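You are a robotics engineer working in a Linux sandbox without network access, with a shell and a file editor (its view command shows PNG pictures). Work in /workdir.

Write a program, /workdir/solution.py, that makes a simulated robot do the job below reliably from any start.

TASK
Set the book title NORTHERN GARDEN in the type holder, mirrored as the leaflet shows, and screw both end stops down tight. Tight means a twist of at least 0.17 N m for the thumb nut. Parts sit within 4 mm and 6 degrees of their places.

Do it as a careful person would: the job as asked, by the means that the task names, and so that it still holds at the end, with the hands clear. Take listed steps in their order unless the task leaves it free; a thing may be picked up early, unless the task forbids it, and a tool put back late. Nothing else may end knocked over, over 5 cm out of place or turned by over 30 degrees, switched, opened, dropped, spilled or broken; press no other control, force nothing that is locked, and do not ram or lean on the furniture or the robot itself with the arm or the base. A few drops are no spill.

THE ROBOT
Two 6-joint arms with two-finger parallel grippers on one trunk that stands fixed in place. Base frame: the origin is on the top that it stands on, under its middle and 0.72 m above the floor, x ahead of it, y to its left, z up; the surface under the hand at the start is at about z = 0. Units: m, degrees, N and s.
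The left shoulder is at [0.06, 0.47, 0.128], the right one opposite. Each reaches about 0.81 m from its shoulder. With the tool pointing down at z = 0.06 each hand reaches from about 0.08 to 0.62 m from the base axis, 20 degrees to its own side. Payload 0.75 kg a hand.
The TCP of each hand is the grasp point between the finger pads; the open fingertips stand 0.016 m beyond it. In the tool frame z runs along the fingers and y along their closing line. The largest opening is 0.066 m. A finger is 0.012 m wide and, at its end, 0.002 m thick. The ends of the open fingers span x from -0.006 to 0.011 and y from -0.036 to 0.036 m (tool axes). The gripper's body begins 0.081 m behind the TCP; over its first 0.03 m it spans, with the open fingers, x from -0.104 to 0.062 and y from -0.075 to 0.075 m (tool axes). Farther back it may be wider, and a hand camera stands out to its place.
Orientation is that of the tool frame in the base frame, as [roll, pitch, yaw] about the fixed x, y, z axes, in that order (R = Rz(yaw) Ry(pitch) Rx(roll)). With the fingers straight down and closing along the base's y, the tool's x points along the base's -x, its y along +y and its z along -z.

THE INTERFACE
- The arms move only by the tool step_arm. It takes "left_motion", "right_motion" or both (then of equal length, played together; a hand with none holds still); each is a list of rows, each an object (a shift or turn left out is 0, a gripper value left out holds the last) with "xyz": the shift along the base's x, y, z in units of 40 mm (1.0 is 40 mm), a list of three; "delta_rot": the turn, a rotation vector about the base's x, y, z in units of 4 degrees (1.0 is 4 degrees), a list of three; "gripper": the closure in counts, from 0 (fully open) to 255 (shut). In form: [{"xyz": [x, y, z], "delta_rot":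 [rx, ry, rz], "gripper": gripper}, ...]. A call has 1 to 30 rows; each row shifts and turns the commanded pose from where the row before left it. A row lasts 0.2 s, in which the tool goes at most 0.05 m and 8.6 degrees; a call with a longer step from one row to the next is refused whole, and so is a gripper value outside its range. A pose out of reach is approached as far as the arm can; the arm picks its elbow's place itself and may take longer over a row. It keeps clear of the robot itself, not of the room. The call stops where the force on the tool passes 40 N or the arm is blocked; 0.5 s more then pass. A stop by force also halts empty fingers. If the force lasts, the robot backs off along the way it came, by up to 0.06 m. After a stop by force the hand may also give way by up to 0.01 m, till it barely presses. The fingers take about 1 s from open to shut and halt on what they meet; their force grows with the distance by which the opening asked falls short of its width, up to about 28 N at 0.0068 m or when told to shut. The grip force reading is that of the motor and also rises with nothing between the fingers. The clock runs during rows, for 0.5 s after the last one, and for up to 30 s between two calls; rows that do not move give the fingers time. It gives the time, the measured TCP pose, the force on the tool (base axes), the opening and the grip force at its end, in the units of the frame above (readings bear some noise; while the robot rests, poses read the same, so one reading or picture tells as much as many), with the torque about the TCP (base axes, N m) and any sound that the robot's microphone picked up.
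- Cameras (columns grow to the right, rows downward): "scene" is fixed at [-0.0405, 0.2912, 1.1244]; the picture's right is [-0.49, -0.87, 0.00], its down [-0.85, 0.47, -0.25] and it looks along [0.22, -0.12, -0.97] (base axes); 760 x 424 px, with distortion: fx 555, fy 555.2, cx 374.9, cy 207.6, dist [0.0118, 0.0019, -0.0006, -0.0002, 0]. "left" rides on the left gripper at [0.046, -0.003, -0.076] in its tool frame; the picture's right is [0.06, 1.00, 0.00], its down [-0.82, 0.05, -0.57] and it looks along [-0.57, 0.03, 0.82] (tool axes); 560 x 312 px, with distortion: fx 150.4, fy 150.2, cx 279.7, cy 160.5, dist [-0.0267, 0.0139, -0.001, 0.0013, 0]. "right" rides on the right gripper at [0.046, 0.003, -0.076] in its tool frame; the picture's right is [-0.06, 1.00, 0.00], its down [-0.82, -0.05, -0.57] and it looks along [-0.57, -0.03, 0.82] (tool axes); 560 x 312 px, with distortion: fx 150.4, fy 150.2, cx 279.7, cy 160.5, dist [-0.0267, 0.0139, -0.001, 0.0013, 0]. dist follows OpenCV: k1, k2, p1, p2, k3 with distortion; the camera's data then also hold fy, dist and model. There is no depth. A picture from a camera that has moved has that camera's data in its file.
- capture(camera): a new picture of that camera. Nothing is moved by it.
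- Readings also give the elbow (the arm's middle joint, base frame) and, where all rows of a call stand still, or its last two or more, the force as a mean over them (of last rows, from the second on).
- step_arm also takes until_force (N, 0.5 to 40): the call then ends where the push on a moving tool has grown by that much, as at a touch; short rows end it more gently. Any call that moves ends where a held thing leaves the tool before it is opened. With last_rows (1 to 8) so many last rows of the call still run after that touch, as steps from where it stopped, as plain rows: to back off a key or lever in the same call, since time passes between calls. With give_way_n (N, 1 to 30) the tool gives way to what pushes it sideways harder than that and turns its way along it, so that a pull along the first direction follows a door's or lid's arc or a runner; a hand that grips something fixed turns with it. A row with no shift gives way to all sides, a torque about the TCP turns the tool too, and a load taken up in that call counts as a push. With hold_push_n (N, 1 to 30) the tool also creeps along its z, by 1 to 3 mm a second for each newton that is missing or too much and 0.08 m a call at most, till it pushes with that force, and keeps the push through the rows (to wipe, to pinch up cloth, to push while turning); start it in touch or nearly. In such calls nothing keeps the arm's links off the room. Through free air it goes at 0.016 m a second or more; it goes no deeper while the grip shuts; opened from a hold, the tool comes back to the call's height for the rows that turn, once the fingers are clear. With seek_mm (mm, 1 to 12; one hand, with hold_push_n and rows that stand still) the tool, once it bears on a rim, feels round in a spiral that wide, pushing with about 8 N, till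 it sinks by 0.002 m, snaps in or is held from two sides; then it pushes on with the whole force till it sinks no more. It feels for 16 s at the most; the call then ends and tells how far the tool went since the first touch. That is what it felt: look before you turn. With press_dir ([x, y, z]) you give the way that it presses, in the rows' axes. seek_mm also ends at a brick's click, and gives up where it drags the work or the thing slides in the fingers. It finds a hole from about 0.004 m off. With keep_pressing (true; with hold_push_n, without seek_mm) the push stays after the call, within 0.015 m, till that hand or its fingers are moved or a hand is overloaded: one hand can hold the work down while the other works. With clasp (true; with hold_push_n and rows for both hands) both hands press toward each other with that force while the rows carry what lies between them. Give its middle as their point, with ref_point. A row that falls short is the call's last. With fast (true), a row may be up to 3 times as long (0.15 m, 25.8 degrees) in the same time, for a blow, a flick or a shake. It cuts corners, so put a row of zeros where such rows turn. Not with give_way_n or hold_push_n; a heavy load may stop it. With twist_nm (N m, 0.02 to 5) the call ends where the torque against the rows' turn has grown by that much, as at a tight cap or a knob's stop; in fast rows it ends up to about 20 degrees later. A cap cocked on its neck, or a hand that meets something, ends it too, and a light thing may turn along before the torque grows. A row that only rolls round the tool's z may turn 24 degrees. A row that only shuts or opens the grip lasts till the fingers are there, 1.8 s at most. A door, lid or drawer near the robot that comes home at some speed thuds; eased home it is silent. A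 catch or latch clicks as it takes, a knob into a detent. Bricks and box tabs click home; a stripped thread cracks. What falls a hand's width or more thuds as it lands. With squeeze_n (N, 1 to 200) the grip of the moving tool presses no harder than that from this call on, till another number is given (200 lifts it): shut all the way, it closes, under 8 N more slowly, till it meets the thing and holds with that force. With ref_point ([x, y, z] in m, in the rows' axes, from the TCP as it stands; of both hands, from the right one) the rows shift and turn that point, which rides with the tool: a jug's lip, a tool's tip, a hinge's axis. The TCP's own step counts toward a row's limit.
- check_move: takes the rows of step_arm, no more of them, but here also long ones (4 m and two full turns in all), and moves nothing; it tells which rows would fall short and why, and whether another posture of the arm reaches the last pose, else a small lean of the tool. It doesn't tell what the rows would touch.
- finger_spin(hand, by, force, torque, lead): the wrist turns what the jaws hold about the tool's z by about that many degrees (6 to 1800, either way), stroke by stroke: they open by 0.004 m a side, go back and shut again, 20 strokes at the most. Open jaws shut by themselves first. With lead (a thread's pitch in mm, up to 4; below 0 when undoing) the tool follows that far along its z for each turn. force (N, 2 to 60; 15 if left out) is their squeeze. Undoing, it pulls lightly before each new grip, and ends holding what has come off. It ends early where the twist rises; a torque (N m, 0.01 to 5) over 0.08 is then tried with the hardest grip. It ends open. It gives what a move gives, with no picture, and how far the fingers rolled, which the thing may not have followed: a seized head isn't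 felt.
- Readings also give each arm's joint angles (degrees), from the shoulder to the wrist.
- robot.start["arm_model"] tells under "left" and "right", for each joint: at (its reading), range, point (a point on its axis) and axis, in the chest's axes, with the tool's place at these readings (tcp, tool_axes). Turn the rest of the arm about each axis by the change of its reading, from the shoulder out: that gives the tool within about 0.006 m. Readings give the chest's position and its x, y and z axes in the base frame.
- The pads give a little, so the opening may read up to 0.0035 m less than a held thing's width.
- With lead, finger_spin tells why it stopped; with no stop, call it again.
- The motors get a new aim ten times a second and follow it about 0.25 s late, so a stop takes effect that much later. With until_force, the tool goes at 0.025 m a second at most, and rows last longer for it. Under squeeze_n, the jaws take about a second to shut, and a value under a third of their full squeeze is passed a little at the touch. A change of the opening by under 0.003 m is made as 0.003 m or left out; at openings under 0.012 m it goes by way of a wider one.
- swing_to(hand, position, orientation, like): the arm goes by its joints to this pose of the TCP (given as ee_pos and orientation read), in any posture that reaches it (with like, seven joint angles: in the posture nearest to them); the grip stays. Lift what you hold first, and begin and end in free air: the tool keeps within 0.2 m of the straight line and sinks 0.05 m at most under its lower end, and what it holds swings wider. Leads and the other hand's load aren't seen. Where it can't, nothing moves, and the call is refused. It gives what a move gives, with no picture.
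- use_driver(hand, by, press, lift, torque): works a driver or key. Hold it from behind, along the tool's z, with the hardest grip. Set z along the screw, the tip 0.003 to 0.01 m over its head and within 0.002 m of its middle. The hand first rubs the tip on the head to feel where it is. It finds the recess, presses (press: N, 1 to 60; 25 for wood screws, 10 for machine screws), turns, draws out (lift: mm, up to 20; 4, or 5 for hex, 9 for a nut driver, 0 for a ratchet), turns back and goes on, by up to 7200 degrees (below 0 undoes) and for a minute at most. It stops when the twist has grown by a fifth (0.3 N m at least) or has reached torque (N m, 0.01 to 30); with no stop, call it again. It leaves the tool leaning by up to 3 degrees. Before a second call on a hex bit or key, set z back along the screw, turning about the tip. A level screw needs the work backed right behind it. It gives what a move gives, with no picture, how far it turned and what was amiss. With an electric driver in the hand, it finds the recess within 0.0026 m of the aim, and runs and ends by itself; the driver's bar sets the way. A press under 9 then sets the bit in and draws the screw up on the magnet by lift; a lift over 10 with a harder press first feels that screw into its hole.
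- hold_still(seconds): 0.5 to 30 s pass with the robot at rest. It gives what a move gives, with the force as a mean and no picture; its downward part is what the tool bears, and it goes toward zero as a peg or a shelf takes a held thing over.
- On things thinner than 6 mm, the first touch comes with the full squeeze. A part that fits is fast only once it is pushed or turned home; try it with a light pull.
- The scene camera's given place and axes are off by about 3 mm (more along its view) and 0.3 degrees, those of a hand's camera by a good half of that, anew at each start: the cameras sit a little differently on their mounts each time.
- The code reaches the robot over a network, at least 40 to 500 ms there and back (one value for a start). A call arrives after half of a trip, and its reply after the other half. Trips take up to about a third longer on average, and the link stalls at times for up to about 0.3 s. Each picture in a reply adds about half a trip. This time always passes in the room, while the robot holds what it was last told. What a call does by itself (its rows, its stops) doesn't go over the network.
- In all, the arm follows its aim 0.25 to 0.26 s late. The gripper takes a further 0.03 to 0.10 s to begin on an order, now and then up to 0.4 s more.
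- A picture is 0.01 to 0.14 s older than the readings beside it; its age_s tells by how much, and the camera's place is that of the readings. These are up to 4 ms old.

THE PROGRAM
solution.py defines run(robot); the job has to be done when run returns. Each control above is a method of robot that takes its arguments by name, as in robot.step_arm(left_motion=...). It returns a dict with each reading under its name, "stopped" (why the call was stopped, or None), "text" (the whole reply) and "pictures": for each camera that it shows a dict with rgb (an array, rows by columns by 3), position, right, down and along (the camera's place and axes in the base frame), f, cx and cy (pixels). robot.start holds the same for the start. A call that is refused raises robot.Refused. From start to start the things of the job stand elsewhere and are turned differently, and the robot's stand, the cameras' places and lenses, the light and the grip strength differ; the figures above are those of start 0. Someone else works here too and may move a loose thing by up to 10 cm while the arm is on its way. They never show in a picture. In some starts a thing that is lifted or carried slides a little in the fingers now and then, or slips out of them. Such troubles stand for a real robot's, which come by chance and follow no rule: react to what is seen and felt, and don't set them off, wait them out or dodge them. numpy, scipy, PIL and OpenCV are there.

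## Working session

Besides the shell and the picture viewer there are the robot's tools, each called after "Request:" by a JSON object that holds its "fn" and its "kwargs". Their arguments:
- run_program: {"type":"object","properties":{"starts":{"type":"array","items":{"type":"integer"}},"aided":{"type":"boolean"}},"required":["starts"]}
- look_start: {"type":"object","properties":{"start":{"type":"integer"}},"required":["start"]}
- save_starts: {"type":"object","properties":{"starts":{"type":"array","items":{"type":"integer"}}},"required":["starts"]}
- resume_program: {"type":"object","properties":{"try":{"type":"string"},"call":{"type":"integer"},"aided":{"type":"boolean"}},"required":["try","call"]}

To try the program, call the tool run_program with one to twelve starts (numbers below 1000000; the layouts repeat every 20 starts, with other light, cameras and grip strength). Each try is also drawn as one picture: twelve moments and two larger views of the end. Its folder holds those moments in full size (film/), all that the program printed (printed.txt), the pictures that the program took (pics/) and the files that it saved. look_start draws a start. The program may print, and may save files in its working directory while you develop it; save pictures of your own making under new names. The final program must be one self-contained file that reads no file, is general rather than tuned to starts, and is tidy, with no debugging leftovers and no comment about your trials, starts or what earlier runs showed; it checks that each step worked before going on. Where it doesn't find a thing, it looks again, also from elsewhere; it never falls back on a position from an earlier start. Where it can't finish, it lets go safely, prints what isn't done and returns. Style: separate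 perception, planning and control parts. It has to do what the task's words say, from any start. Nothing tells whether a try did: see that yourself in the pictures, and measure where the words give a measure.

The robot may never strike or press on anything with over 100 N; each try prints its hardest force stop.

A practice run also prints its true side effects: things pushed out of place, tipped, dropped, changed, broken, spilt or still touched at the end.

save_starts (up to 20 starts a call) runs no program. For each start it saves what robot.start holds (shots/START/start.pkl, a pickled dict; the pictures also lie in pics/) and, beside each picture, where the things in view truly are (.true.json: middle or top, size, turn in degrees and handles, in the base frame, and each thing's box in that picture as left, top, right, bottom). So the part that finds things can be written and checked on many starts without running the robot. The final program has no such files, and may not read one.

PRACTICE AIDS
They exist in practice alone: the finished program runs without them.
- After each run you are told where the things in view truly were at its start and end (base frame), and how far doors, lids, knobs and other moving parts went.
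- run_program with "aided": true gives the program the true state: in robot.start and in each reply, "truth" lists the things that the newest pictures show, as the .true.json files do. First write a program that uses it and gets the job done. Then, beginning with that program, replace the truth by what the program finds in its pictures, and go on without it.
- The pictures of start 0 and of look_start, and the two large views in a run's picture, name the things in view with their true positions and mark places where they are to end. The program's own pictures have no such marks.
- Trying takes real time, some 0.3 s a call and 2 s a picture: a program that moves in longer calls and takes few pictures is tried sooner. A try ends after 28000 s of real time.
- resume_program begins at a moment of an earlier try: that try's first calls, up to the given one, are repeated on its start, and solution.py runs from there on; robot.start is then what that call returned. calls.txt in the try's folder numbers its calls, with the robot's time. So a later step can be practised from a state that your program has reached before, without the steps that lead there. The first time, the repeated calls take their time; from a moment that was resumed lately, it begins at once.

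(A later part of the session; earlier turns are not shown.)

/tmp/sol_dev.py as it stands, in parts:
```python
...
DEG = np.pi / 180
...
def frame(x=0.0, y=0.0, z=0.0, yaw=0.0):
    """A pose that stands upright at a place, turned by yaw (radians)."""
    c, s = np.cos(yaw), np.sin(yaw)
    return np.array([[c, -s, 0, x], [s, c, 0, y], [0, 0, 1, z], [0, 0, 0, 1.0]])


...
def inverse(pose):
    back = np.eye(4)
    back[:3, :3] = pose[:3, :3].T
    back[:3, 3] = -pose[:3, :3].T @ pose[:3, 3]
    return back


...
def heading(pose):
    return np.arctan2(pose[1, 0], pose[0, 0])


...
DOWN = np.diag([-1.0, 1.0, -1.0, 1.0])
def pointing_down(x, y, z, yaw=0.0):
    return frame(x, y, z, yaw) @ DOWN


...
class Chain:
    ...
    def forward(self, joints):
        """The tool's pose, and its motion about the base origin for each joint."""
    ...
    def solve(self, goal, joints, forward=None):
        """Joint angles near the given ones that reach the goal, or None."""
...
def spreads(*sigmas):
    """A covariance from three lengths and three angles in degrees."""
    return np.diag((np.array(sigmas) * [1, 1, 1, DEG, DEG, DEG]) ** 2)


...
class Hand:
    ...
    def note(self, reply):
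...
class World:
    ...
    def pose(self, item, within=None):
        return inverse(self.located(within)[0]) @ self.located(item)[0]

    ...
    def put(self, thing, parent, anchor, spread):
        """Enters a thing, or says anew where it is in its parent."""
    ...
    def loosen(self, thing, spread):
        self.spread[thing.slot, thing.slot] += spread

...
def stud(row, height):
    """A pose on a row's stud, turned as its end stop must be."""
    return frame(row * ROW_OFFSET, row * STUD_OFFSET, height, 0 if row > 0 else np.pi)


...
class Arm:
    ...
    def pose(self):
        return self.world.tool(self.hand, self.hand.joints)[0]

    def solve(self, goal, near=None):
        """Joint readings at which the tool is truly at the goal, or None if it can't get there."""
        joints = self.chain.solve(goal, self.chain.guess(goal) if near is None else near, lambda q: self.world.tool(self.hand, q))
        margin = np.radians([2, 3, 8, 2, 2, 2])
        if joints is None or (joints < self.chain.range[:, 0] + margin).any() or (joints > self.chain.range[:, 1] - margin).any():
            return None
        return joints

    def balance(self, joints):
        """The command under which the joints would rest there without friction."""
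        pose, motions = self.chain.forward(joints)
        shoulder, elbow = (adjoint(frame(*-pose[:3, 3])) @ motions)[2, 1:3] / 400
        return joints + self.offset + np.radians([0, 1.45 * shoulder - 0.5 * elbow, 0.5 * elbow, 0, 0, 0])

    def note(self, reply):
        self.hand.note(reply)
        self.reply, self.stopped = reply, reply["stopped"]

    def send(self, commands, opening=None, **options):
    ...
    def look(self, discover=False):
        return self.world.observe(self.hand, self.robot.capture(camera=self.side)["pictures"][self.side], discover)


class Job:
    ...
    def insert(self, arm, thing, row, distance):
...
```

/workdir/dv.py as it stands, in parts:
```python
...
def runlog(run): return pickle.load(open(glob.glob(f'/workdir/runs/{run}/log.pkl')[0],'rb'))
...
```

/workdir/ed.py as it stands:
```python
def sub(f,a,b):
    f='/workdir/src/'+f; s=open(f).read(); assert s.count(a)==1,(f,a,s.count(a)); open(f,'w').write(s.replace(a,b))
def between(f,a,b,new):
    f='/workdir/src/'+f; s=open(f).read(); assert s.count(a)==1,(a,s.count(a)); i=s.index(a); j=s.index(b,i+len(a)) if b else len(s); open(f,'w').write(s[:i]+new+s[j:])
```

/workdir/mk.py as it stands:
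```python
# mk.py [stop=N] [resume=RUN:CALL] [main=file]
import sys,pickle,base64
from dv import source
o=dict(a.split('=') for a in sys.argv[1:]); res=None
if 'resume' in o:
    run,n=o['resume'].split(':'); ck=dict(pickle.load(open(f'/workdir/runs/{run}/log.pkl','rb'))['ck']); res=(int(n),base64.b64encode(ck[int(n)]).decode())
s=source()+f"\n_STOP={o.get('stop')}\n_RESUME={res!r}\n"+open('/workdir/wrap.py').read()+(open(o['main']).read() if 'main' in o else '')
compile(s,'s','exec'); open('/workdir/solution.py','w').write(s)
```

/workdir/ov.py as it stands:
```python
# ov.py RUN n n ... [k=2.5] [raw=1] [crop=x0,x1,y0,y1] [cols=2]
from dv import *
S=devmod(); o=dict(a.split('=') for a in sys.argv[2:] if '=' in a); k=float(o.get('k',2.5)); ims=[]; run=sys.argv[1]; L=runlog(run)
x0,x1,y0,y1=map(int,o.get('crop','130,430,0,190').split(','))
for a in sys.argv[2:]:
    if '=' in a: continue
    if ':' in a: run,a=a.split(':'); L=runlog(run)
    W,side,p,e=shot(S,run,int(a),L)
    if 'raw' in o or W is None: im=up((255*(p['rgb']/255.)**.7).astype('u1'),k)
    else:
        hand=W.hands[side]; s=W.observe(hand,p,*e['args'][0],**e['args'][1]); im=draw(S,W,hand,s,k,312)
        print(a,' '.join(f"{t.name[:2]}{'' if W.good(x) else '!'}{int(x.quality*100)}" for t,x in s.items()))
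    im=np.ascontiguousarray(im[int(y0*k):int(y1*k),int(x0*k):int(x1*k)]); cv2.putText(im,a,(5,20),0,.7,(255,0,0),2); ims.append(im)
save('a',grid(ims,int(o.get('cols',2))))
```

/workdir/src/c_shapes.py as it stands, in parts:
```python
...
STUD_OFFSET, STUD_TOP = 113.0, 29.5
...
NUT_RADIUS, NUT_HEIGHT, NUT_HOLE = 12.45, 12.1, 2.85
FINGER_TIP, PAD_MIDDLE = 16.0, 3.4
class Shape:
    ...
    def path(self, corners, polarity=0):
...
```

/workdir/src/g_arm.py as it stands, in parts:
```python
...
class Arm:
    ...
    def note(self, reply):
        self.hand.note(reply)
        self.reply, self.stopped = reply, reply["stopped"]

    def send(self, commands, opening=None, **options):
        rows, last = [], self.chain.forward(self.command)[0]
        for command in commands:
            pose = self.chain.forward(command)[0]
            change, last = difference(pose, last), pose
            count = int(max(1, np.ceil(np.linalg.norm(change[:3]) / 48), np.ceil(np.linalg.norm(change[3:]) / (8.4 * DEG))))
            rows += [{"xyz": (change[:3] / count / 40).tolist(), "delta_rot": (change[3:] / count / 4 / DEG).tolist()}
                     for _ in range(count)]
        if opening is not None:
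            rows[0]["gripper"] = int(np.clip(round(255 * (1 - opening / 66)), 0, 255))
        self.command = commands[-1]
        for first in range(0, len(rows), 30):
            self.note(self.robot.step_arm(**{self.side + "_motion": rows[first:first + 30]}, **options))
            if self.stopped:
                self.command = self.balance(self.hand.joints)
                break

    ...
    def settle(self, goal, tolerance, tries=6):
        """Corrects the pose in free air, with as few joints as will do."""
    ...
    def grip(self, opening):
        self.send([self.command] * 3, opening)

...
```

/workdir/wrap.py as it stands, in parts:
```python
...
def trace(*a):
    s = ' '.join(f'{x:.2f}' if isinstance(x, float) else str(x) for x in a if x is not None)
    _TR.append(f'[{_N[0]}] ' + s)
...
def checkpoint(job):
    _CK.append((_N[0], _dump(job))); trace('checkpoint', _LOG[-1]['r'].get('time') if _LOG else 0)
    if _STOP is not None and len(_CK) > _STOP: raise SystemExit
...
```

```bash
cd /workdir && cat runs/013_start*/trace.txt
```

```text
[26] checkpoint
[26] --- stop left
[32] grasp [-0.   1.7 -0.8  0.   0.1 -0.5]
[33] width 19.10
[44] above [ 0.4  0.5 25.3 -4.1 -0.1 -0. ] [-1.2  3.  -0.7]
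[45] on [-0.1 -0.7 14.4 -4.3 -0.2  0.5] [ 0.7 -1.1  2.2]
[46] seen [ 0.1 -1.  13.6 -4.5  0.3  0.3] [ 0.7 -1.1  2.2]
[47] in [-0.9 -1.   3.4 -1.5 -0.1  0.5] [-3.   4.2 -1. ]
[48] seen [-0.6 -0.8  2.9 -1.5  0.3  0.2] [-3.   4.2 -1. ]
[49] home [-0.6 -1.   0.6 -0.5 -0.5  0.3] [ 0.8 -1.2  7.7]
[50] open [-0.2 -0.8  0.6 -0.5 -0.6  0.4] [ 0.5  0.3 -0.3]
[52] left [ 0.1  0.2 -0.6  0.   0.   0.4] [-0.7  0.  -2.8]
[52] quality 0.77 [218.   13.3] -0.49
[52] checkpoint
[52] --- stop right
[58] grasp [ 0.1  0.9 -0.9  0.3 -0.2 -0. ]
[59] width 19.10
[69] above [-0.4 -0.5 22.7 -4.2  0.4  0.1] [ 0.2  1.6 -0.8]
[70] on [ 0.3  0.8 16.1 -4.   0.   0.1] [-0.1  0.6  2.1]
[71] seen [ 1.1  0.1 16.  -4.1  0.1  0. ] [-0.1  0.6  2.1]
[72] in [-0.1  0.1  4.7 -1.2  0.3 -0. ] [-2.2 -6.1  0.4]
[73] seen [ 1.  -0.9  4.6 -1.3  0.2 -0.1] [-2.2 -6.1  0.4]
[74] home [-0.4  1.5 -0.5 -0.   0.1 -0.1] [ 0.8 -0.5  7.2]
[75] open [ 2.7  1.3 -0.6  0.2 -0.1 -0. ] [-2.2 -2.9  5.1]
[77] left [ 1.   1.1 -0.4  0.  -0.  -0.2] [-0.1  0.7 -3.8]
[77] quality 0.77 [217.   13.4] -0.44
[77] checkpoint
[77] --- nut right
[82] grasp [ 1.1  0.4  0.8 -0.2  0.  -0.2]
[83] width 23.70
[89] above [ 0.1 -0.5  2.  -0.3  0.3 -0.2] [-1.2 -2.7  1.8]
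[89] in hand [ 1.8 -0.1 20. ]
[90] on [-0.7 -0.1 -1.1 -0.2  0.1  0.2] [ 0.9  1.5 15.5]
[91] seen [-1.2  0.3 -1.3 -1.3  0.2  0.3] [ 0.9  1.5 15.5]
[91] checkpoint
[92] deeper [ 0.7 -0.7 -5.2 -0.5  0.1  0.3] [2.1 3.3 0.7]
[93] seen [-0.3  0.  -5.6  0.1  0.3  0.1] [2.1 3.3 0.7]
[93] checkpoint
[26] checkpoint
[26] --- stop left
[32] grasp [ 0.1  1.3  0.6 -0.3 -0.3  0.3]
[33] width 19.20
[40] above [ 0.3 -0.2 24.6 -3.8 -0.2 -0.2] [ 0.3 -2.  -1.2]
[41] on [-0.8 -0.7 16.9 -3.9  0.2  0. ] [ 0.3 -1.2  2.2]
[42] seen [-0.9 -1.  16.6 -3.9  0.5 -0.2] [ 0.3 -1.2  2.2]
[43] in [-0.5 -0.4  5.5 -1.1 -0.4  0.4] [-2.8  4.7 -0.8]
[44] seen [-0.7 -0.2  5.3 -1.1  0.1  0.2] [-2.8  4.7 -0.8]
[45] home [-0.5 -0.1  0.4 -0.2 -0.   0.3] [-0.6  0.4  7.8]
[46] open [-0.6 -0.3  0.4 -0.3  0.1  0.3] [-0.9  0.8  0.3]
[48] left [-0.6  0.1 -0.5 -0.   0.  -0.4] [-0.4  1.6 -3.5]
[48] quality 0.76 [217.   13.9] -1.01
[48] checkpoint
[48] --- stop right
[56] grasp [-0.   0.2 -1.   0.  -0.3 -0.1]
[57] width 19.20
[64] above [ 0.1  0.  25.1 -4.1 -0.2 -0.2] [-0.5 -0.3 -1.6]
[65] on [ 0.5  0.6 14.9 -4.1 -0.2 -0.2] [0.2 4.3 2.5]
[66] seen [-0.5  0.6 14.7 -4.2 -0.  -0.2] [0.2 4.3 2.5]
[67] in [ 0.1  0.3  3.3 -1.3  0.2 -0.2] [-2.  -3.3  0.3]
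[68] seen [-0.6  0.6  3.3 -1.3  0.2 -0.1] [-2.  -3.3  0.3]
[69] home [ 0.4  0.3 -0.5 -0.3 -0.1 -0.3] [-1.8 -4.2  9.8]
[70] open [-3.6  0.5 -0.5 -0.5  0.2 -0.5] [ 1.4 -3.6 10.3]
[72] left [-0.8  1.   0.5  0.   0.   0.3] [-0.3  0.5 -3. ]
[72] quality 0.75 [216.3  14.4] -0.66
[72] checkpoint
[72] --- nut right
[76] grasp [-0.1  0.5  1.  -0.2  0.1  0. ]
[77] width 23.80
[84] above [-0.2 -0.   2.8 -0.3  0.3 -0. ] [-1.  -0.7 -1.3]
[84] in hand [-0.4 -0.1 19.6]
[85] on [-0.4 -0.2 -5.4  0.  -0.1 -0. ] [ 0.8 -0.1  5.5]
[86] seen [ 0.1 -0.4 -4.8  0.1  0.  -0. ] [ 0.8 -0.1  5.5]
[86] checkpoint
[87] deeper [-0.5  0.1 -5.2  0.   0.1  0.1] [-0.3 -2.1 11.8]
[88] seen [ 0.1 -0.4 -4.8  0.1  0.3  0. ] [-0.3 -2.1 11.8]
[88] checkpoint
[26] checkpoint
[26] --- stop left
[32] grasp [-0.5  0.4 -0.1 -0.4 -0.1 -0.4]
[33] width 19.30
[42] above [ 0.  -0.1 24.5 -3.7 -0.1  0.5] [ 0.7 -1.5 -0.6]
[43] on [-1.   0.2 16.5 -4.   0.  -0.1] [ 1.2 -2.8  1.9]
[44] seen [-0.7 -0.4 16.  -4.  -0.2 -0. ] [ 1.2 -2.8  1.9]
[45] in [-0.8 -0.3  4.2 -1.2 -0.1  0.1] [-1.4  3.2  0.5]
[46] seen [-1.  -0.4  3.7 -1.1 -0.2  0.3] [-1.4  3.2  0.5]
[47] home [-0.2 -0.2 -1.2 -0.3 -0.2  0.3] [ 2.5 -0.9  7.9]
[48] open [ 1.7 -0.2 -0.9 -0.4 -0.6 -0.1] [ 2.3 -0.8  8.3]
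[50] left [-0.5  0.4 -0.7  0.  -0.   0.1] [ 1.3 -0.2 -3.4]
[50] quality 0.71 [216.8  19.2] 0.51
[50] checkpoint
[50] --- stop right
[56] grasp [-0.7 -0.  -0.3 -0.1 -0.1 -0.1]
[57] width 19.10
[65] above [ 0.5  0.4 25.  -3.5 -0.1 -0. ] [-1.8 -4.8 -1.1]
[66] on [-0.4 -2.  19.4 -4.5  0.   0.1] [-4.3 -5.5 14.2]
[67] seen [-1.6 -1.9 19.5 -4.2  0.   0.2] [-4.3 -5.5 14.2]
[68] in [ 0.6 -0.9  2.7 -1.1  0.   0.1] [-3.3 -7.5  0.9]
[69] seen [-0.7 -1.   2.2  0.4  0.6  0.4] [-3.3 -7.5  0.9]
[70] home [ 0.7 -0.9 -0.9  0.1  0.   0.5] [-1.9 -3.8  7.5]
[71] open [ 2.1 -2.4 -0.7 -0.2 -0.1 -0. ] [-2.8 -0.7 11.9]
[73] left [-0.5 -0.4 -0.3  0.   0.  -0.4] [ 0.3  0.6 -3.1]
[73] quality 0.68 [215.4  19.7] 1.01
[73] checkpoint
[73] --- nut right
[78] grasp [-0.5 -0.4  0.2  0.3 -0.3 -0.1]
[79] width 23.70
[87] above [ 0.3  0.1  2.6  0.  -0.2 -0.3] [-1.1 -1.  -1.3]
[87] in hand [-0.  -0.1 18.7]
[88] on [-0.8 -0.5 -4.2 -0.2  0.1 -0.3] [-0.2  2.   1.7]
[89] seen [ 0.1 -0.6 -4.3 -0.4  0.3  0.3] [-0.2  2.   1.7]
[89] checkpoint
[90] deeper [-1.1 -0.5 -4.9 -0.3  0.2  0.3] [0.9 1.1 8.2]
[91] seen [ 0.2 -0.3 -4.8 -0.5  0.3  0.6] [0.9 1.1 8.2]
[91] checkpoint
```

```bash
cd /workdir && cat > m2.py <<'E'
def _main(job,robot):
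    world=job.world; arm=job.arms['right']; thing=job.placed[-1,'nut']; row=-1
    base=lambda: world.pose(world.holder) @ frame(*stud(row, STUD_TOP)[:3, 3])
    def rep(tag):
        trace(tag,(inverse(base())@arm.pose)[:3,3],heading(arm.pose@DOWN)/DEG,np.degrees(arm.hand.joints[5]),arm.hand.force,arm.hand.torque*100,arm.hand.opening,arm.reply['time'])
    arm.send([arm.balance(arm.hand.joints)]*3); rep('relaxed')
    for k in range(6):
        r=robot.finger_spin(hand='right',by=[90,360,720,720,720,720][k],force=15,torque=0.22,lead=0.8); arm.note(r); rep('spun')
        trace({k:v for k,v in r.items() if not k.startswith(('left','right','chest','text','pictures','truth'))}); trace(r['text'][:330])
        if k==0:
            world.put(thing,world.holder,frame(*stud(row,STUD_TOP-5)[:3,3]),spreads(.3,.3,2,0,0,0))
        world.loosen(thing,spreads(0,0,2,0,0,0)); world.loosen(world.holder,spreads(1,1,0,0,0,1))
        s=arm.look(); trace('nut',world.pose(thing,world.holder)[:3,3],s[thing].quality if thing in s else None, 'holder',world.pose(world.holder)[:2,3],heading(world.pose(world.holder))/DEG); checkpoint(job)
E
python mk.py main=m2.py resume=013_start2:88
```

```text
(no output)
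```

Request:
{"fn": "resume_program", "kwargs": {"try": "013_start2", "call": 88}}

```text
start 2: the program ran to its end; ended at 302 s after 13 calls; force stops 0; side effects: none; picture: runs/014_start2/film.png
truly, at the start (base frame, m): type holder middle [0.22, 0.015, 0.024], turned -90.0 degrees; brass letter middle [0.175, 0.2, 0.02], turned -90.0 degrees; brass letter middle [0.175, -0.22, 0.02], turned -90.0 degrees; brass letter middle [0.175, 0.35, 0.02], turned -90.0 degrees; brass letter middle [0.175, -0.17, 0.02], turned -90.0 degrees; brass letter middle [0.175, -0.32, 0.02], turned -90.0 degrees; brass letter middle [0.305, 0.25, 0.02], turned -90.0 degrees; brass letter middle [0.24, 0.3, 0.02], turned -90.0 degrees; brass letter middle [0.24, 0.35, 0.02], turned -90.0 degrees; blank spacer middle [0.24, 0.2, 0.018], turned -90.0 degrees; brass letter middle [0.175, -0.27, 0.02], turned -90.0 degrees; brass letter middle [0.305, 0.2, 0.02], turned -90.0 degrees; brass letter middle [0.305, -0.22, 0.02], turned -90.0 degrees; brass letter middle [0.24, -0.17, 0.02], turned -90.0 degrees; brass letter middle [0.24, -0.27, 0.02], turned -90.0 degrees; brass letter middle [0.24, -0.32, 0.02], turned -90.0 degrees
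truly, at the end (base frame, m): type holder middle [0.216, 0.023, 0.024], turned -93.0 degrees; brass letter middle [0.175, 0.2, 0.02], turned -90.0 degrees; brass letter middle [0.175, -0.22, 0.02], turned -90.0 degrees; brass letter middle [0.175, 0.35, 0.02], turned -90.0 degrees; brass letter middle [0.175, -0.17, 0.02], turned -90.0 degrees; brass letter middle [0.175, -0.32, 0.02], turned -90.0 degrees; brass letter middle [0.305, 0.25, 0.02], turned -90.0 degrees; brass letter middle [0.24, 0.3, 0.02], turned -90.0 degrees; brass letter middle [0.24, 0.35, 0.02], turned -90.0 degrees; blank spacer middle [0.24, 0.2, 0.018], turned -90.0 degrees; brass letter middle [0.175, -0.27, 0.02], turned -90.0 degrees; brass letter middle [0.305, 0.2, 0.02], turned -90.0 degrees; brass letter middle [0.305, -0.22, 0.02], turned -90.0 degrees; brass letter middle [0.24, -0.17, 0.02], turned -90.0 degrees; brass letter middle [0.24, -0.27, 0.02], turned -90.0 degrees; brass letter middle [0.24, -0.32, 0.02], turned -90.0 degrees
```

```bash
cd /workdir && d=$(ls -d runs/* | tail -1); echo $d; cat $d/trace.txt
```

```text
runs/014_start2
[89] relaxed [-0.4 -0.4 14.6] 89.62 -17.49 [-0.8  0.9 -1.7] [ 3. 17. -1.] 23.80 155.10
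[90] spun [-0.8  0.2 14.9] 0.14 71.94 [-0.7  0.   0. ] [-5.  1.  2.] 38.00 162.50
[90] {'stopped': None, 'time': 162.5, 'fingers rolled': 90.0, 'strokes': 2}
[90] time: 162.5
left_ee_pos: [0.2488, 0.3315, 0.2068]
left_orientation: [-178.0, -0.4, -178.2]
left_ft_force: [0.5, -0.1, 0.4]
left_mean force: [0.38, -0.42, -0.09]
left_ft_torque: [0.03, -0.02, 0.0]
left_grip_width: 0.0302
left_finger_force: 0.1
left_joint angles: [34.7, -24.1, 0.0, 117.9, 1.9, 85.4, 36.4]
left_elbow: [0.0039, 0.50
[91] nut [ -19.6 -113.1   22.7] 0.77 holder [216.8  14.1] -0.58
[91] checkpoint
[92] spun [1.2 2.8 5.7] -104.48 175.50 [-0.6 -0.4  0.5] [-4. -2.  4.] 65.50 224.70
[92] {'stopped': None, 'time': 224.7, 'fingers rolled': 88.0, 'strokes': 3}
[92] time: 224.7
left_ee_pos: [0.2486, 0.3314, 0.2073]
left_orientation: [-177.9, -0.3, -178.2]
left_ft_force: [-0.3, -0.5, 0.9]
left_mean force: [0.09, -0.14, -0.09]
left_ft_torque: [0.01, -0.01, 0.05]
left_grip_width: 0.0302
left_finger_force: 0.1
left_joint angles: [34.7, -24.2, 0.0, 117.9, 1.9, 85.4, 36.4]
left_elbow: [0.0029, 0.
[93] nut [ -20.3 -113.3   23.7] 0.88 holder [217.1  17.9] -1.68
[93] checkpoint
[94] spun [ 1.2  4.3 24.1] 20.61 50.15 [1.  1.2 1.5] [-5.  0.  2.] 0.00 294.20
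[94] {'stopped': 'the grip shut on nothing', 'time': 294.2, 'fingers rolled': 0.0, 'strokes': 1}
[94] time: 294.2
left_ee_pos: [0.2486, 0.3315, 0.2074]
left_orientation: [-177.9, -0.2, -178.1]
left_ft_force: [0.6, 0.6, 0.2]
left_mean force: [0.06, -0.08, 0.06]
left_ft_torque: [-0.04, 0.01, 0.02]
left_grip_width: 0.0302
left_finger_force: 0.0
left_joint angles: [34.7, -24.3, 0.0, 117.9, 1.9, 85.4, 36.4]
left_elbow: [0.0029, 0.509
[95] nut [ -20.5 -108.4   23.4] 0.90 holder [211.1  16.9] -3.21
[95] checkpoint
[96] spun [ 9.   4.7 24.3] 21.08 50.21 [-0.7  0.6  0.3] [-6. -1.  1.] 0.00 296.80
[96] {'stopped': 'the jaws are shut, and hold nothing', 'time': 296.8, 'fingers rolled': 0.0, 'strokes': 0}
[96] time: 296.8
left_ee_pos: [0.2486, 0.3315, 0.2074]
left_orientation: [-177.9, -0.2, -178.1]
left_ft_force: [-0.3, 0.1, 0.3]
left_mean force: [0.14, 0.04, -0.01]
left_ft_torque: [0.02, -0.02, 0.0]
left_grip_width: 0.0302
left_finger_force: 0.0
left_joint angles: [34.7, -24.3, 0.0, 117.9, 1.9, 85.4, 36.4]
left_elbow: [0.0029, 0.509
[97] nut [ -20.6 -108.5   24. ] 0.91 holder [210.7  16.8] -3.14
[97] checkpoint
[98] spun [ 8.9  4.6 24.1] 20.90 50.31 [-0.4 -0.4 -0.7] [-5. -3.  4.] 0.00 299.20
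[98] {'stopped': 'the jaws are shut, and hold nothing', 'time': 299.2, 'fingers rolled': 0.0, 'strokes': 0}
[98] time: 299.2
left_ee_pos: [0.2486, 0.3315, 0.2074]
left_orientation: [-177.9, -0.2, -178.1]
left_ft_force: [0.0, 1.3, 0.1]
left_mean force: [-0.1, 0.15, 0.04]
left_ft_torque: [0.01, 0.0, -0.01]
left_grip_width: 0.0302
left_finger_force: 0.1
left_joint angles: [34.7, -24.3, 0.0, 117.9, 1.9, 85.4, 36.4]
left_elbow: [0.0029, 0.509, 
[99] nut [ -20.7 -108.5   24.4] 0.89 holder [210.5  16.7] -3.10
[99] checkpoint
[100] spun [ 8.9  4.5 24.1] 20.94 50.30 [0.6 0.2 1.4] [-10.  -4.  -1.] 0.00 301.70
[100] {'stopped': 'the jaws are shut, and hold nothing', 'time': 301.7, 'fingers rolled': 0.0, 'strokes': 0}
[100] time: 301.7
left_ee_pos: [0.2486, 0.3315, 0.2074]
left_orientation: [-177.9, -0.2, -178.1]
left_ft_force: [0.6, -0.1, 0.6]
left_mean force: [-0.12, -0.33, 0.0]
left_ft_torque: [0.04, 0.0, -0.02]
left_grip_width: 0.0302
left_finger_force: 0.0
left_joint angles: [34.7, -24.3, 0.0, 117.9, 1.9, 85.4, 36.4]
left_elbow: [0.0029, 0.509
[101] nut [ -20.7 -108.6   24.6] 0.89 holder [210.3  16.7] -3.09
[101] checkpoint
```

```bash
cd /workdir && python ov.py 013_start2:88 014_start2:91 93 95 k=2.5 raw=1 crop=150,420,10,190; python - <<'E'
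import sys; sys.path.insert(0,'/workdir')
from dv import *
for e in runlog('014_start2')['log'][1:6:2]: print(e['r']['text'][e['r']['text'].index('chest axes'):][:900]); print()
E
```

```text
chest axes: [[1.0, 0.0, 0.0], [0.0, 1.0, 0.0], [0.0, 0.0, 1.0]]
fingers rolled: 90.0
strokes: 2

chest axes: [[1.0, 0.0, 0.0], [0.0, 1.0, 0.0], [0.0, 0.0, 1.0]]
fingers rolled: 88.0
strokes: 3

chest axes: [[1.0, 0.0, 0.0], [0.0, 1.0, 0.0], [0.0, 0.0, 1.0]]
fingers rolled: 0.0
strokes: 1
stopped: the grip shut on nothing
Traceback (most recent call last):
  File "/workdir/ov.py", line 3, in <module>
    S=devmod(); o=dict(a.split('=') for a in sys.argv[2:] if '=' in a); k=float(o.get('k',2.5)); ims=[]; run=sys.argv[1]; L=runlog(run)
                                                                                                                            ~~~~~~^^^^^
  File "/workdir/dv.py", line 22, in runlog
    def runlog(run): return pickle.load(open(glob.glob(f'/workdir/runs/{run}/log.pkl')[0],'rb'))
                                             ~~~~~~~~~~~~~~~~~~~~~~~~~~~~~~~~~~~~~~~~~^^^
IndexError: list index out of range
```

View /workdir/v/a.png

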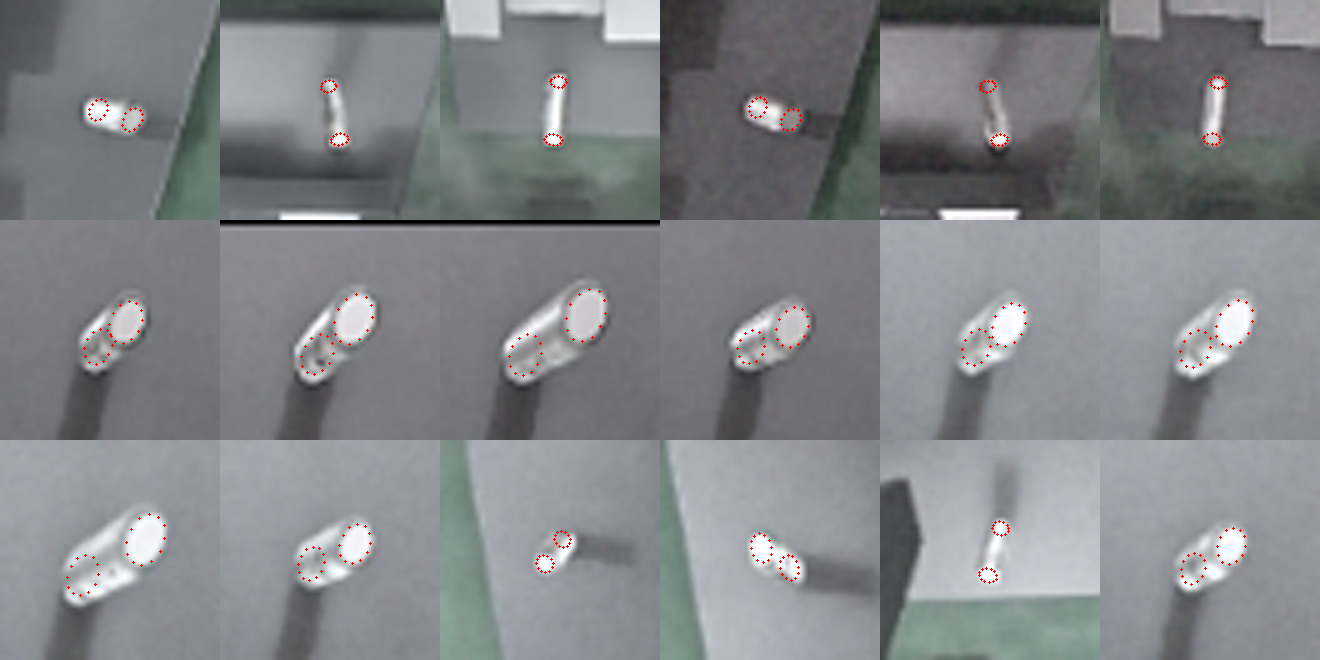

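```bash
cd /workdir && rm v/a.png; python ov.py 013_start2 88 014_start2:91 93 95 k=2.5 raw=1 crop=150,420,10,190
```

```text
(no output)
```

View /workdir/v/a.png

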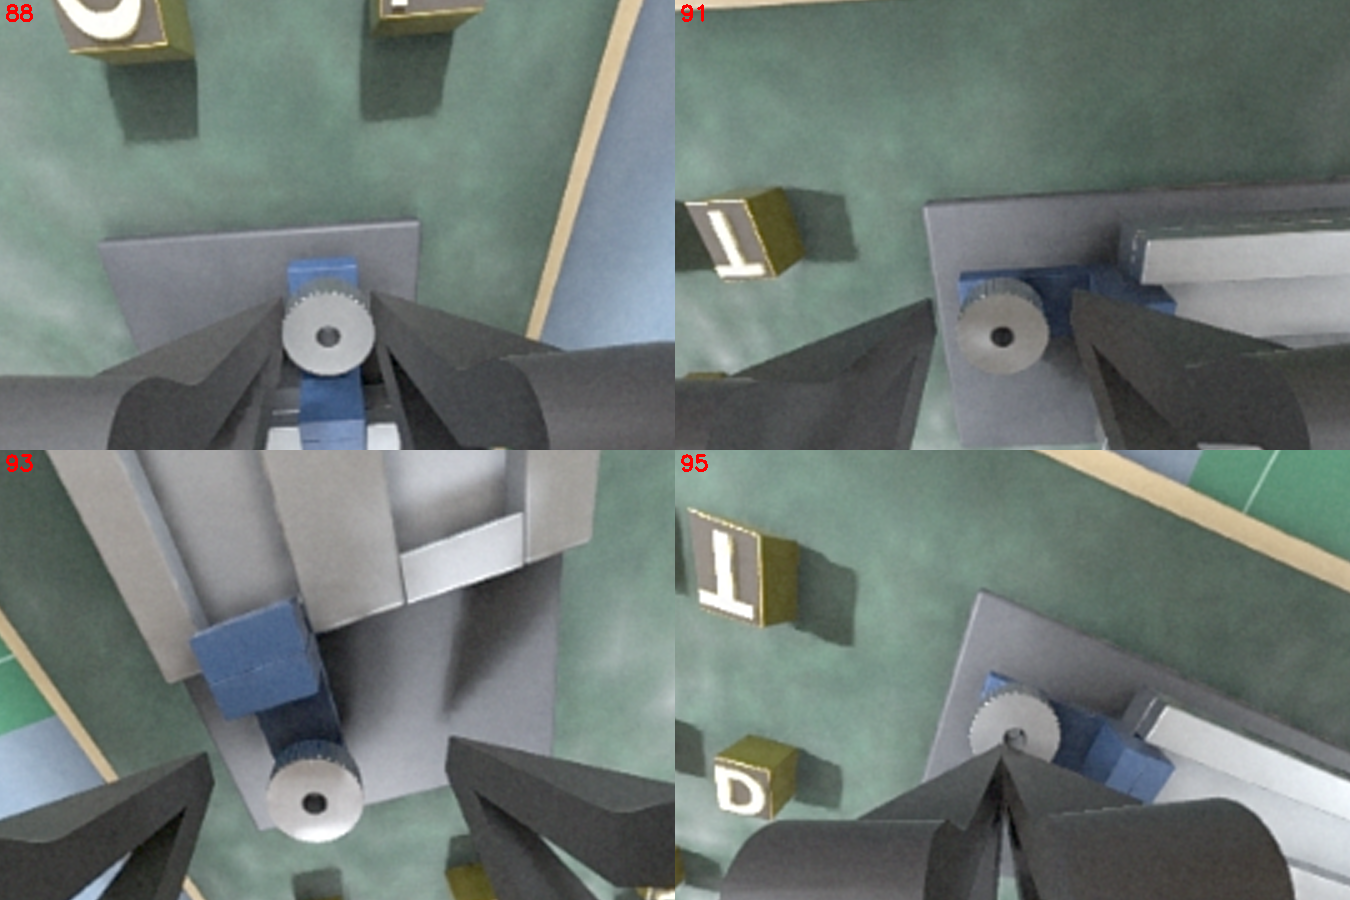

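```bash
cd /workdir && cat > m2.py <<'E'
def _main(job,robot):
    world=job.world; arm=job.arms['right']; thing=job.placed[-1,'nut']; row=-1
    base=lambda: world.pose(world.holder) @ frame(*stud(row, STUD_TOP)[:3, 3])
    def st():
        p=inverse(base())@arm.pose
        return f"{p[:3,3]} t{np.degrees(p[:2,2])} j{np.degrees(arm.hand.joints[5]-arm.command[5]):.1f} F{arm.hand.force} T{arm.hand.torque[2]:.2f} w{arm.hand.opening:.1f} {arm.stopped or ''}"
    def roll(angle,first=None,sink=0,**o):
        n=int(np.ceil(abs(angle)/22)); z=arm.chain.forward(arm.command)[0][:3,2]
        rows=([{'gripper':first}] if first is not None else [])+[dict(delta_rot=(z*angle/n/4).tolist(),xyz=(z*sink/n/40).tolist()) for _ in range(n)]
        arm.note(robot.step_arm(right_motion=rows,**o)); c=arm.command.copy(); c[5]+=angle*DEG
        arm.command=arm.chain.solve(arm.chain.forward(c)[0]@frame(z=sink),c)
        if arm.stopped: arm.command[5]=arm.hand.joints[5]
    arm.send([arm.balance(arm.hand.joints)]*3); trace(st())
    roll(50); trace(st())
    world.put(thing,world.holder,frame(*stud(row,STUD_TOP-5)[:3,3]),spreads(.3,.3,2,0,0,0))
    for k in range(36):
        roll(-100,first=138); a=st()
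        if k%4==0:
            world.loosen(thing,spreads(0,0,2,0,0,0)); world.loosen(world.holder,spreads(1,1,0,0,0,1))
            s=arm.look(); trace('nut',world.pose(thing,world.holder)[:3,3],s[thing].quality if thing in s else None, 'holder',world.pose(world.holder)[:2,3],heading(world.pose(world.holder))/DEG); checkpoint(job)
        roll(100,first=255,sink=0.2,twist_nm=0.2); trace(k,a if k<3 else '','|',st())
        if arm.stopped: trace(arm.reply['text'][-400:]); break
    checkpoint(job)
E
python mk.py main=m2.py resume=013_start2:88
```

```text
(no output)
```

Request:
{"fn": "resume_program", "kwargs": {"try": "013_start2", "call": 88}}

```text
start 2: the program ran to its end; ended at 236 s after 45 calls; force stops 0; side effects: none; picture: runs/015_start2/film.png
truly, at the start (base frame, m): type holder middle [0.22, 0.015, 0.024], turned -90.0 degrees; brass letter middle [0.175, 0.2, 0.02], turned -90.0 degrees; brass letter middle [0.175, -0.22, 0.02], turned -90.0 degrees; brass letter middle [0.175, 0.35, 0.02], turned -90.0 degrees; brass letter middle [0.175, -0.17, 0.02], turned -90.0 degrees; brass letter middle [0.175, -0.32, 0.02], turned -90.0 degrees; brass letter middle [0.305, 0.25, 0.02], turned -90.0 degrees; brass letter middle [0.24, 0.3, 0.02], turned -90.0 degrees; brass letter middle [0.24, 0.35, 0.02], turned -90.0 degrees; blank spacer middle [0.24, 0.2, 0.018], turned -90.0 degrees; brass letter middle [0.175, -0.27, 0.02], turned -90.0 degrees; brass letter middle [0.305, 0.2, 0.02], turned -90.0 degrees; brass letter middle [0.305, -0.22, 0.02], turned -90.0 degrees; brass letter middle [0.24, -0.17, 0.02], turned -90.0 degrees; brass letter middle [0.24, -0.27, 0.02], turned -90.0 degrees; brass letter middle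 [0.24, -0.32, 0.02], turned -90.0 degrees
truly, at the end (base frame, m): type holder middle [0.22, 0.015, 0.024], turned -90.0 degrees; brass letter middle [0.175, 0.2, 0.02], turned -90.0 degrees; brass letter middle [0.175, -0.22, 0.02], turned -90.0 degrees; brass letter middle [0.175, 0.35, 0.02], turned -90.0 degrees; brass letter middle [0.175, -0.17, 0.02], turned -90.0 degrees; brass letter middle [0.175, -0.32, 0.02], turned -90.0 degrees; brass letter middle [0.305, 0.25, 0.02], turned -90.0 degrees; brass letter middle [0.24, 0.3, 0.02], turned -90.0 degrees; brass letter middle [0.24, 0.35, 0.02], turned -90.0 degrees; blank spacer middle [0.24, 0.2, 0.018], turned -90.0 degrees; brass letter middle [0.175, -0.27, 0.02], turned -90.0 degrees; brass letter middle [0.305, 0.2, 0.02], turned -90.0 degrees; brass letter middle [0.305, -0.22, 0.02], turned -90.0 degrees; brass letter middle [0.24, -0.17, 0.02], turned -90.0 degrees; blank spacer middle [0.175, 0.3, 0.018], turned -90.0 degrees; end stop middle [0.24, 0.113, 0.033], turned -90.0 degrees
```

```bash
cd /workdir && d=$(ls -d runs/* | tail -1); echo $d; grep -v checkp $d/trace.txt
```

```text
runs/015_start2
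[89] [-0.6 -0.5 14.6] t[-0. -0.] j-0.5 F[ 0.7 -0.1 -2.8] T0.01 w23.8 
[90] [-0.7 -0.4 14.4] t[0.1 0.3] j-1.1 F[-1.   2.6  6.6] T-0.02 w23.8 
[92] nut [ -20.5 -113.    24. ] 0.83 holder [216.9  14.3] -0.31
[93] 0 [-0.9 -1.2 16.3] t[-0.2 -0.4] j0.0 F[-1.6 -3.  -1. ] T0.01 w29.7  | [-1.7 -1.  16.1] t[-0.   0.3] j-1.3 F[-2.6 -1.6  8.6] T0.02 w23.2 
[95] 1 [-1.1 -1.1 17.3] t[-0.  -0.4] j0.0 F[-0.7 -3.1 -0.2] T-0.02 w30.2  | [-1.8 -1.  17.1] t[0.1 0.3] j-1.2 F[-1.7  0.3  8.2] T0.01 w23.2 
[97] 2 [-1.2 -1.2 17.3] t[ 0.2 -0.3] j0.3 F[-0.5 -1.5  1.5] T-0.02 w30.2  | [-1.7 -1.  17.2] t[0.  0.2] j-0.9 F[-1.2 -2.8  0.1] T0.02 w23.8 
[99] 3  | [-2.  -1.1 17.7] t[-0.1 -0.1] j-1.1 F[-1.7 -1.6  4.6] T0.04 w23.2 
[101] nut [ -20.6 -113.    22.8] 0.78 holder [216.6  13.9] -0.49
[102] 4  | [-1.9 -0.8 18. ] t[-0.1 -0.2] j-1.3 F[-2.1 -2.7  3.5] T-0.01 w23.0 
[104] 5  | [-1.7 -0.7 17.9] t[-0.1 -0.4] j-1.6 F[-1.9 -1.9  0.8] T0.05 w23.8 
[106] 6  | [-1.8 -0.8 17.6] t[-0.1 -0.4] j-1.6 F[-1.4 -1.5  3.9] T0.06 w23.2 
[108] 7  | [-2.2 -0.6 17.5] t[-0.2 -0.4] j-1.7 F[-2.6 -2.1  1.7] T0.05 w23.0 
[110] nut [ -20.6 -113.    21.6] 0.82 holder [216.6  14. ] -0.45
[111] 8  | [-2.5 -1.2 17.2] t[-0.4 -0.5] j-1.8 F[-0.6 -0.7  0.3] T0.02 w23.5 
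[113] 9  | [-2.7 -1.3 17.4] t[-0.5 -0.7] j-1.8 F[-1.6 -1.6  0.6] T0.03 w23.5 
[115] 10  | [-2.5 -0.9 17.1] t[-0.3 -0.7] j-1.6 F[-2.1 -1.6  3.8] T0.10 w23.0 
[117] 11  | [-2.  -0.2 17.3] t[-0.5 -0.5] j-2.0 F[0.3 2.2 0.6] T0.04 w23.0 
[119] nut [ -20.7 -113.    20.5] 0.82 holder [216.7  13.9] -0.50
[120] 12  | [-1.9 -0.1 17.8] t[-0.6 -0.9] j-1.7 F[-0.5 -0.4  6.2] T0.04 w22.0 
[122] 13  | [-1.7  0.8 18. ] t[-0.5 -0.6] j-1.6 F[-0.6 -0.1  0.8] T0.02 w0.0 
[124] 14  | [-0.7  1.2 19. ] t[-0.7 -0.4] j-2.2 F[0.1 2.5 1.6] T0.02 w0.0 
[126] 15  | [-1.5 -0.1 19.1] t[-0.8 -1. ] j-2.0 F[-1.4 -3.6  0.8] T0.02 w0.0 
[128] nut [ -20.7 -112.9   20.1] 0.86 holder [216.3  14. ] -0.46
[129] 16  | [-1.9  0.5 18.9] t[-1.  -0.9] j-2.3 F[-1.4 -0.7  0.6] T0.01 w0.0 
[131] 17  | [-1.2  0.8 19.5] t[-1.  -0.9] j-2.4 F[-0.7 -1.5  0.3] T-0.01 w0.0 
[133] 18  | [-1.1 -0.4 19.8] t[-0.4 -1.6] j0.0 F[-1.2 -1.6 -1.1] T0.00 w0.0 stopped in row 5 (right hand): the held thing left the tool; the commanded pose is now the measured one
[133] : 0.0
right_finger_force: 25.6
right_joint angles: [70.4, 15.0, 0.0, 103.8, 0.5, 60.5, 3.6]
right_elbow: [0.105, -0.3429, 0.4022]
right joints allow a turn about the tool's z of: [170.0, -170.0]
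chest position: [0.0, -0.0002, 0.128]
chest axes: [[1.0, 0.0, 0.0], [0.0, 1.0, 0.0], [0.0, 0.0, 1.0]]
stopped in row 5 (right hand): the held thing left the tool; the commanded pose is now the measured one
```

```bash
cd /workdir && python - <<'E'
from ed import *
sub('g_arm.py',"""        self.reply, self.stopped = reply, reply["stopped"]
""","""        self.reply, self.stopped = reply, reply["stopped"]
        if self.stopped:
            self.command, self.offset = self.hand.joints, np.zeros(6)
""")
sub('g_arm.py',"""            if self.stopped:
                self.command = self.balance(self.hand.joints)
                break""","""            if self.stopped:
                break""")
E
cat > m2.py <<'E'
def _main(job,robot):
    world=job.world; arm=job.arms['right']; thing=job.placed[-1,'nut']; row=-1
    base=lambda: world.pose(world.holder) @ frame(*stud(row, STUD_TOP)[:3, 3])
    def st():
        p=inverse(base())@arm.pose
        return f"{p[:3,3]} t{np.degrees(p[:2,2])} q{np.degrees(arm.hand.joints[5]):.1f} j{np.degrees(arm.hand.joints[5]-arm.command[5]):.1f} F{arm.hand.force} T{arm.hand.torque[2]:.2f} w{arm.hand.opening:.1f} {arm.stopped or ''}"
    def roll(angle,first=None,sink=0,rate=22,**o):
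        n=int(np.ceil(abs(angle)/rate)); z=arm.chain.forward(arm.command)[0][:3,2]
        rows=([{'gripper':first}] if first is not None else [])+[dict(delta_rot=(z*angle/n/4).tolist(),xyz=(z*sink/n/40).tolist()) for _ in range(n)]
        c=arm.command.copy(); c[5]+=angle*DEG
        arm.command=arm.chain.solve(arm.chain.forward(c)[0]@frame(z=sink),c)
        arm.note(robot.step_arm(right_motion=rows,**o))
    z=20.5
    for k in range(24):
        if k: roll(-(arm.hand.joints[5]-q0)/DEG,first=135)
        else: q0=arm.hand.joints[5]
        if k%4==3:
            world.loosen(thing,spreads(0,0,2,0,0,0)); world.loosen(world.holder,spreads(1,1,0,0,0,1))
            s=arm.look(); trace('nut',world.pose(thing,world.holder)[:3,3],s[thing].quality if thing in s else None, 'holder',world.pose(world.holder)[:2,3],heading(world.pose(world.holder))/DEG); checkpoint(job)
        goal=world.pose(world.holder)@frame(*stud(row,z)[:3,3])@pointing_down(0,0,NUT_HEIGHT-8+FINGER_TIP,heading(arm.pose@DOWN)-heading(world.pose(world.holder)))
        arm.settle(goal,(1,1,1.2,1,1,5))
        checkpoint(job)
        roll(100,first=255,sink=0.28,rate=8,twist_nm=0.08); trace(k,st()); z=max(z-.28,17.5)
        if arm.stopped: trace(arm.reply['text'][-200:]); break
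    for k in range(22):
        roll(2.5); trace(st(),[v for a,v in arm.reply.items() if 'sound' in a or 'heard' in a])
    trace(arm.reply['text'][-500:])
    world.loosen(thing,spreads(0,0,2,0,0,0)); world.loosen(world.holder,spreads(1,1,0,0,0,1))
    arm.grip(31); trace(st()); s=arm.look(); trace('nut',world.pose(thing,world.holder)[:3,3],s[thing].quality if thing in s else None, 'holder',world.pose(world.holder)[:2,3],heading(world.pose(world.holder))/DEG); checkpoint(job)
E
python mk.py main=m2.py resume=015_start2:119; grep -n "^11[0-9] \|^3[0-2] " runs/015_start2/calls.txt | head; head -3 runs/015_start2/calls.txt; tail -2 runs/015_start2/calls.txt
```

```text
30:30 57.6 s capture
31:31 60.6 s step_arm
32:32 62.0 s step_arm
110:110 191.2 s capture
111:111 193.6 s step_arm
112:112 195.4 s step_arm
113:113 197.3 s step_arm
114:114 199.3 s step_arm
115:115 201.4 s step_arm
116:116 203.4 s step_arm
1 3.1 s step_arm
2 5.7 s step_arm
3 5.7 s capture
132 233.4 s step_arm
133 235.5 s step_arm
```

Request:
{"fn": "resume_program", "kwargs": {"try": "015_start2", "call": 119}}

```text
start 2: the program ran to its end; ended at 317 s after 61 calls; force stops 0; side effects: none; picture: runs/016_start2/film.png
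truly, at the start (base frame, m): type holder middle [0.22, 0.015, 0.024], turned -90.0 degrees; brass letter middle [0.175, 0.2, 0.02], turned -90.0 degrees; brass letter middle [0.175, -0.22, 0.02], turned -90.0 degrees; brass letter middle [0.175, 0.35, 0.02], turned -90.0 degrees; brass letter middle [0.175, -0.17, 0.02], turned -90.0 degrees; brass letter middle [0.175, -0.32, 0.02], turned -90.0 degrees; brass letter middle [0.305, 0.25, 0.02], turned -90.0 degrees; brass letter middle [0.24, 0.3, 0.02], turned -90.0 degrees; brass letter middle [0.24, 0.35, 0.02], turned -90.0 degrees; blank spacer middle [0.24, 0.2, 0.018], turned -90.0 degrees; brass letter middle [0.175, -0.27, 0.02], turned -90.0 degrees; brass letter middle [0.305, 0.2, 0.02], turned -90.0 degrees; brass letter middle [0.305, -0.22, 0.02], turned -90.0 degrees; brass letter middle [0.24, -0.17, 0.02], turned -90.0 degrees; brass letter middle [0.24, -0.27, 0.02], turned -90.0 degrees; brass letter middle [0.24, -0.32, 0.02], turned -90.0 degrees
truly, at the end (base frame, m): type holder middle [0.22, 0.016, 0.024], turned -90.0 degrees; brass letter middle [0.175, 0.201, 0.02], turned -90.0 degrees; brass letter middle [0.175, -0.219, 0.02], turned -90.0 degrees; brass letter middle [0.175, 0.351, 0.02], turned -90.0 degrees; brass letter middle [0.175, -0.169, 0.02], turned -90.0 degrees; brass letter middle [0.175, -0.319, 0.02], turned -90.0 degrees; brass letter middle [0.305, 0.25, 0.02], turned -90.0 degrees; brass letter middle [0.24, 0.3, 0.02], turned -90.0 degrees; brass letter middle [0.24, 0.35, 0.02], turned -90.0 degrees; blank spacer middle [0.24, 0.2, 0.018], turned -90.0 degrees; brass letter middle [0.175, -0.269, 0.02], turned -90.0 degrees; brass letter middle [0.305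, 0.2, 0.02], turned -90.0 degrees; brass letter middle [0.305, -0.22, 0.02], turned -90.0 degrees; brass letter middle [0.24, -0.17, 0.02], turned -90.0 degrees; brass letter middle [0.24, -0.27, 0.02], turned -90.0 degrees; blank spacer middle [0.175, 0.301, 0.018], turned -90.0 degrees
```

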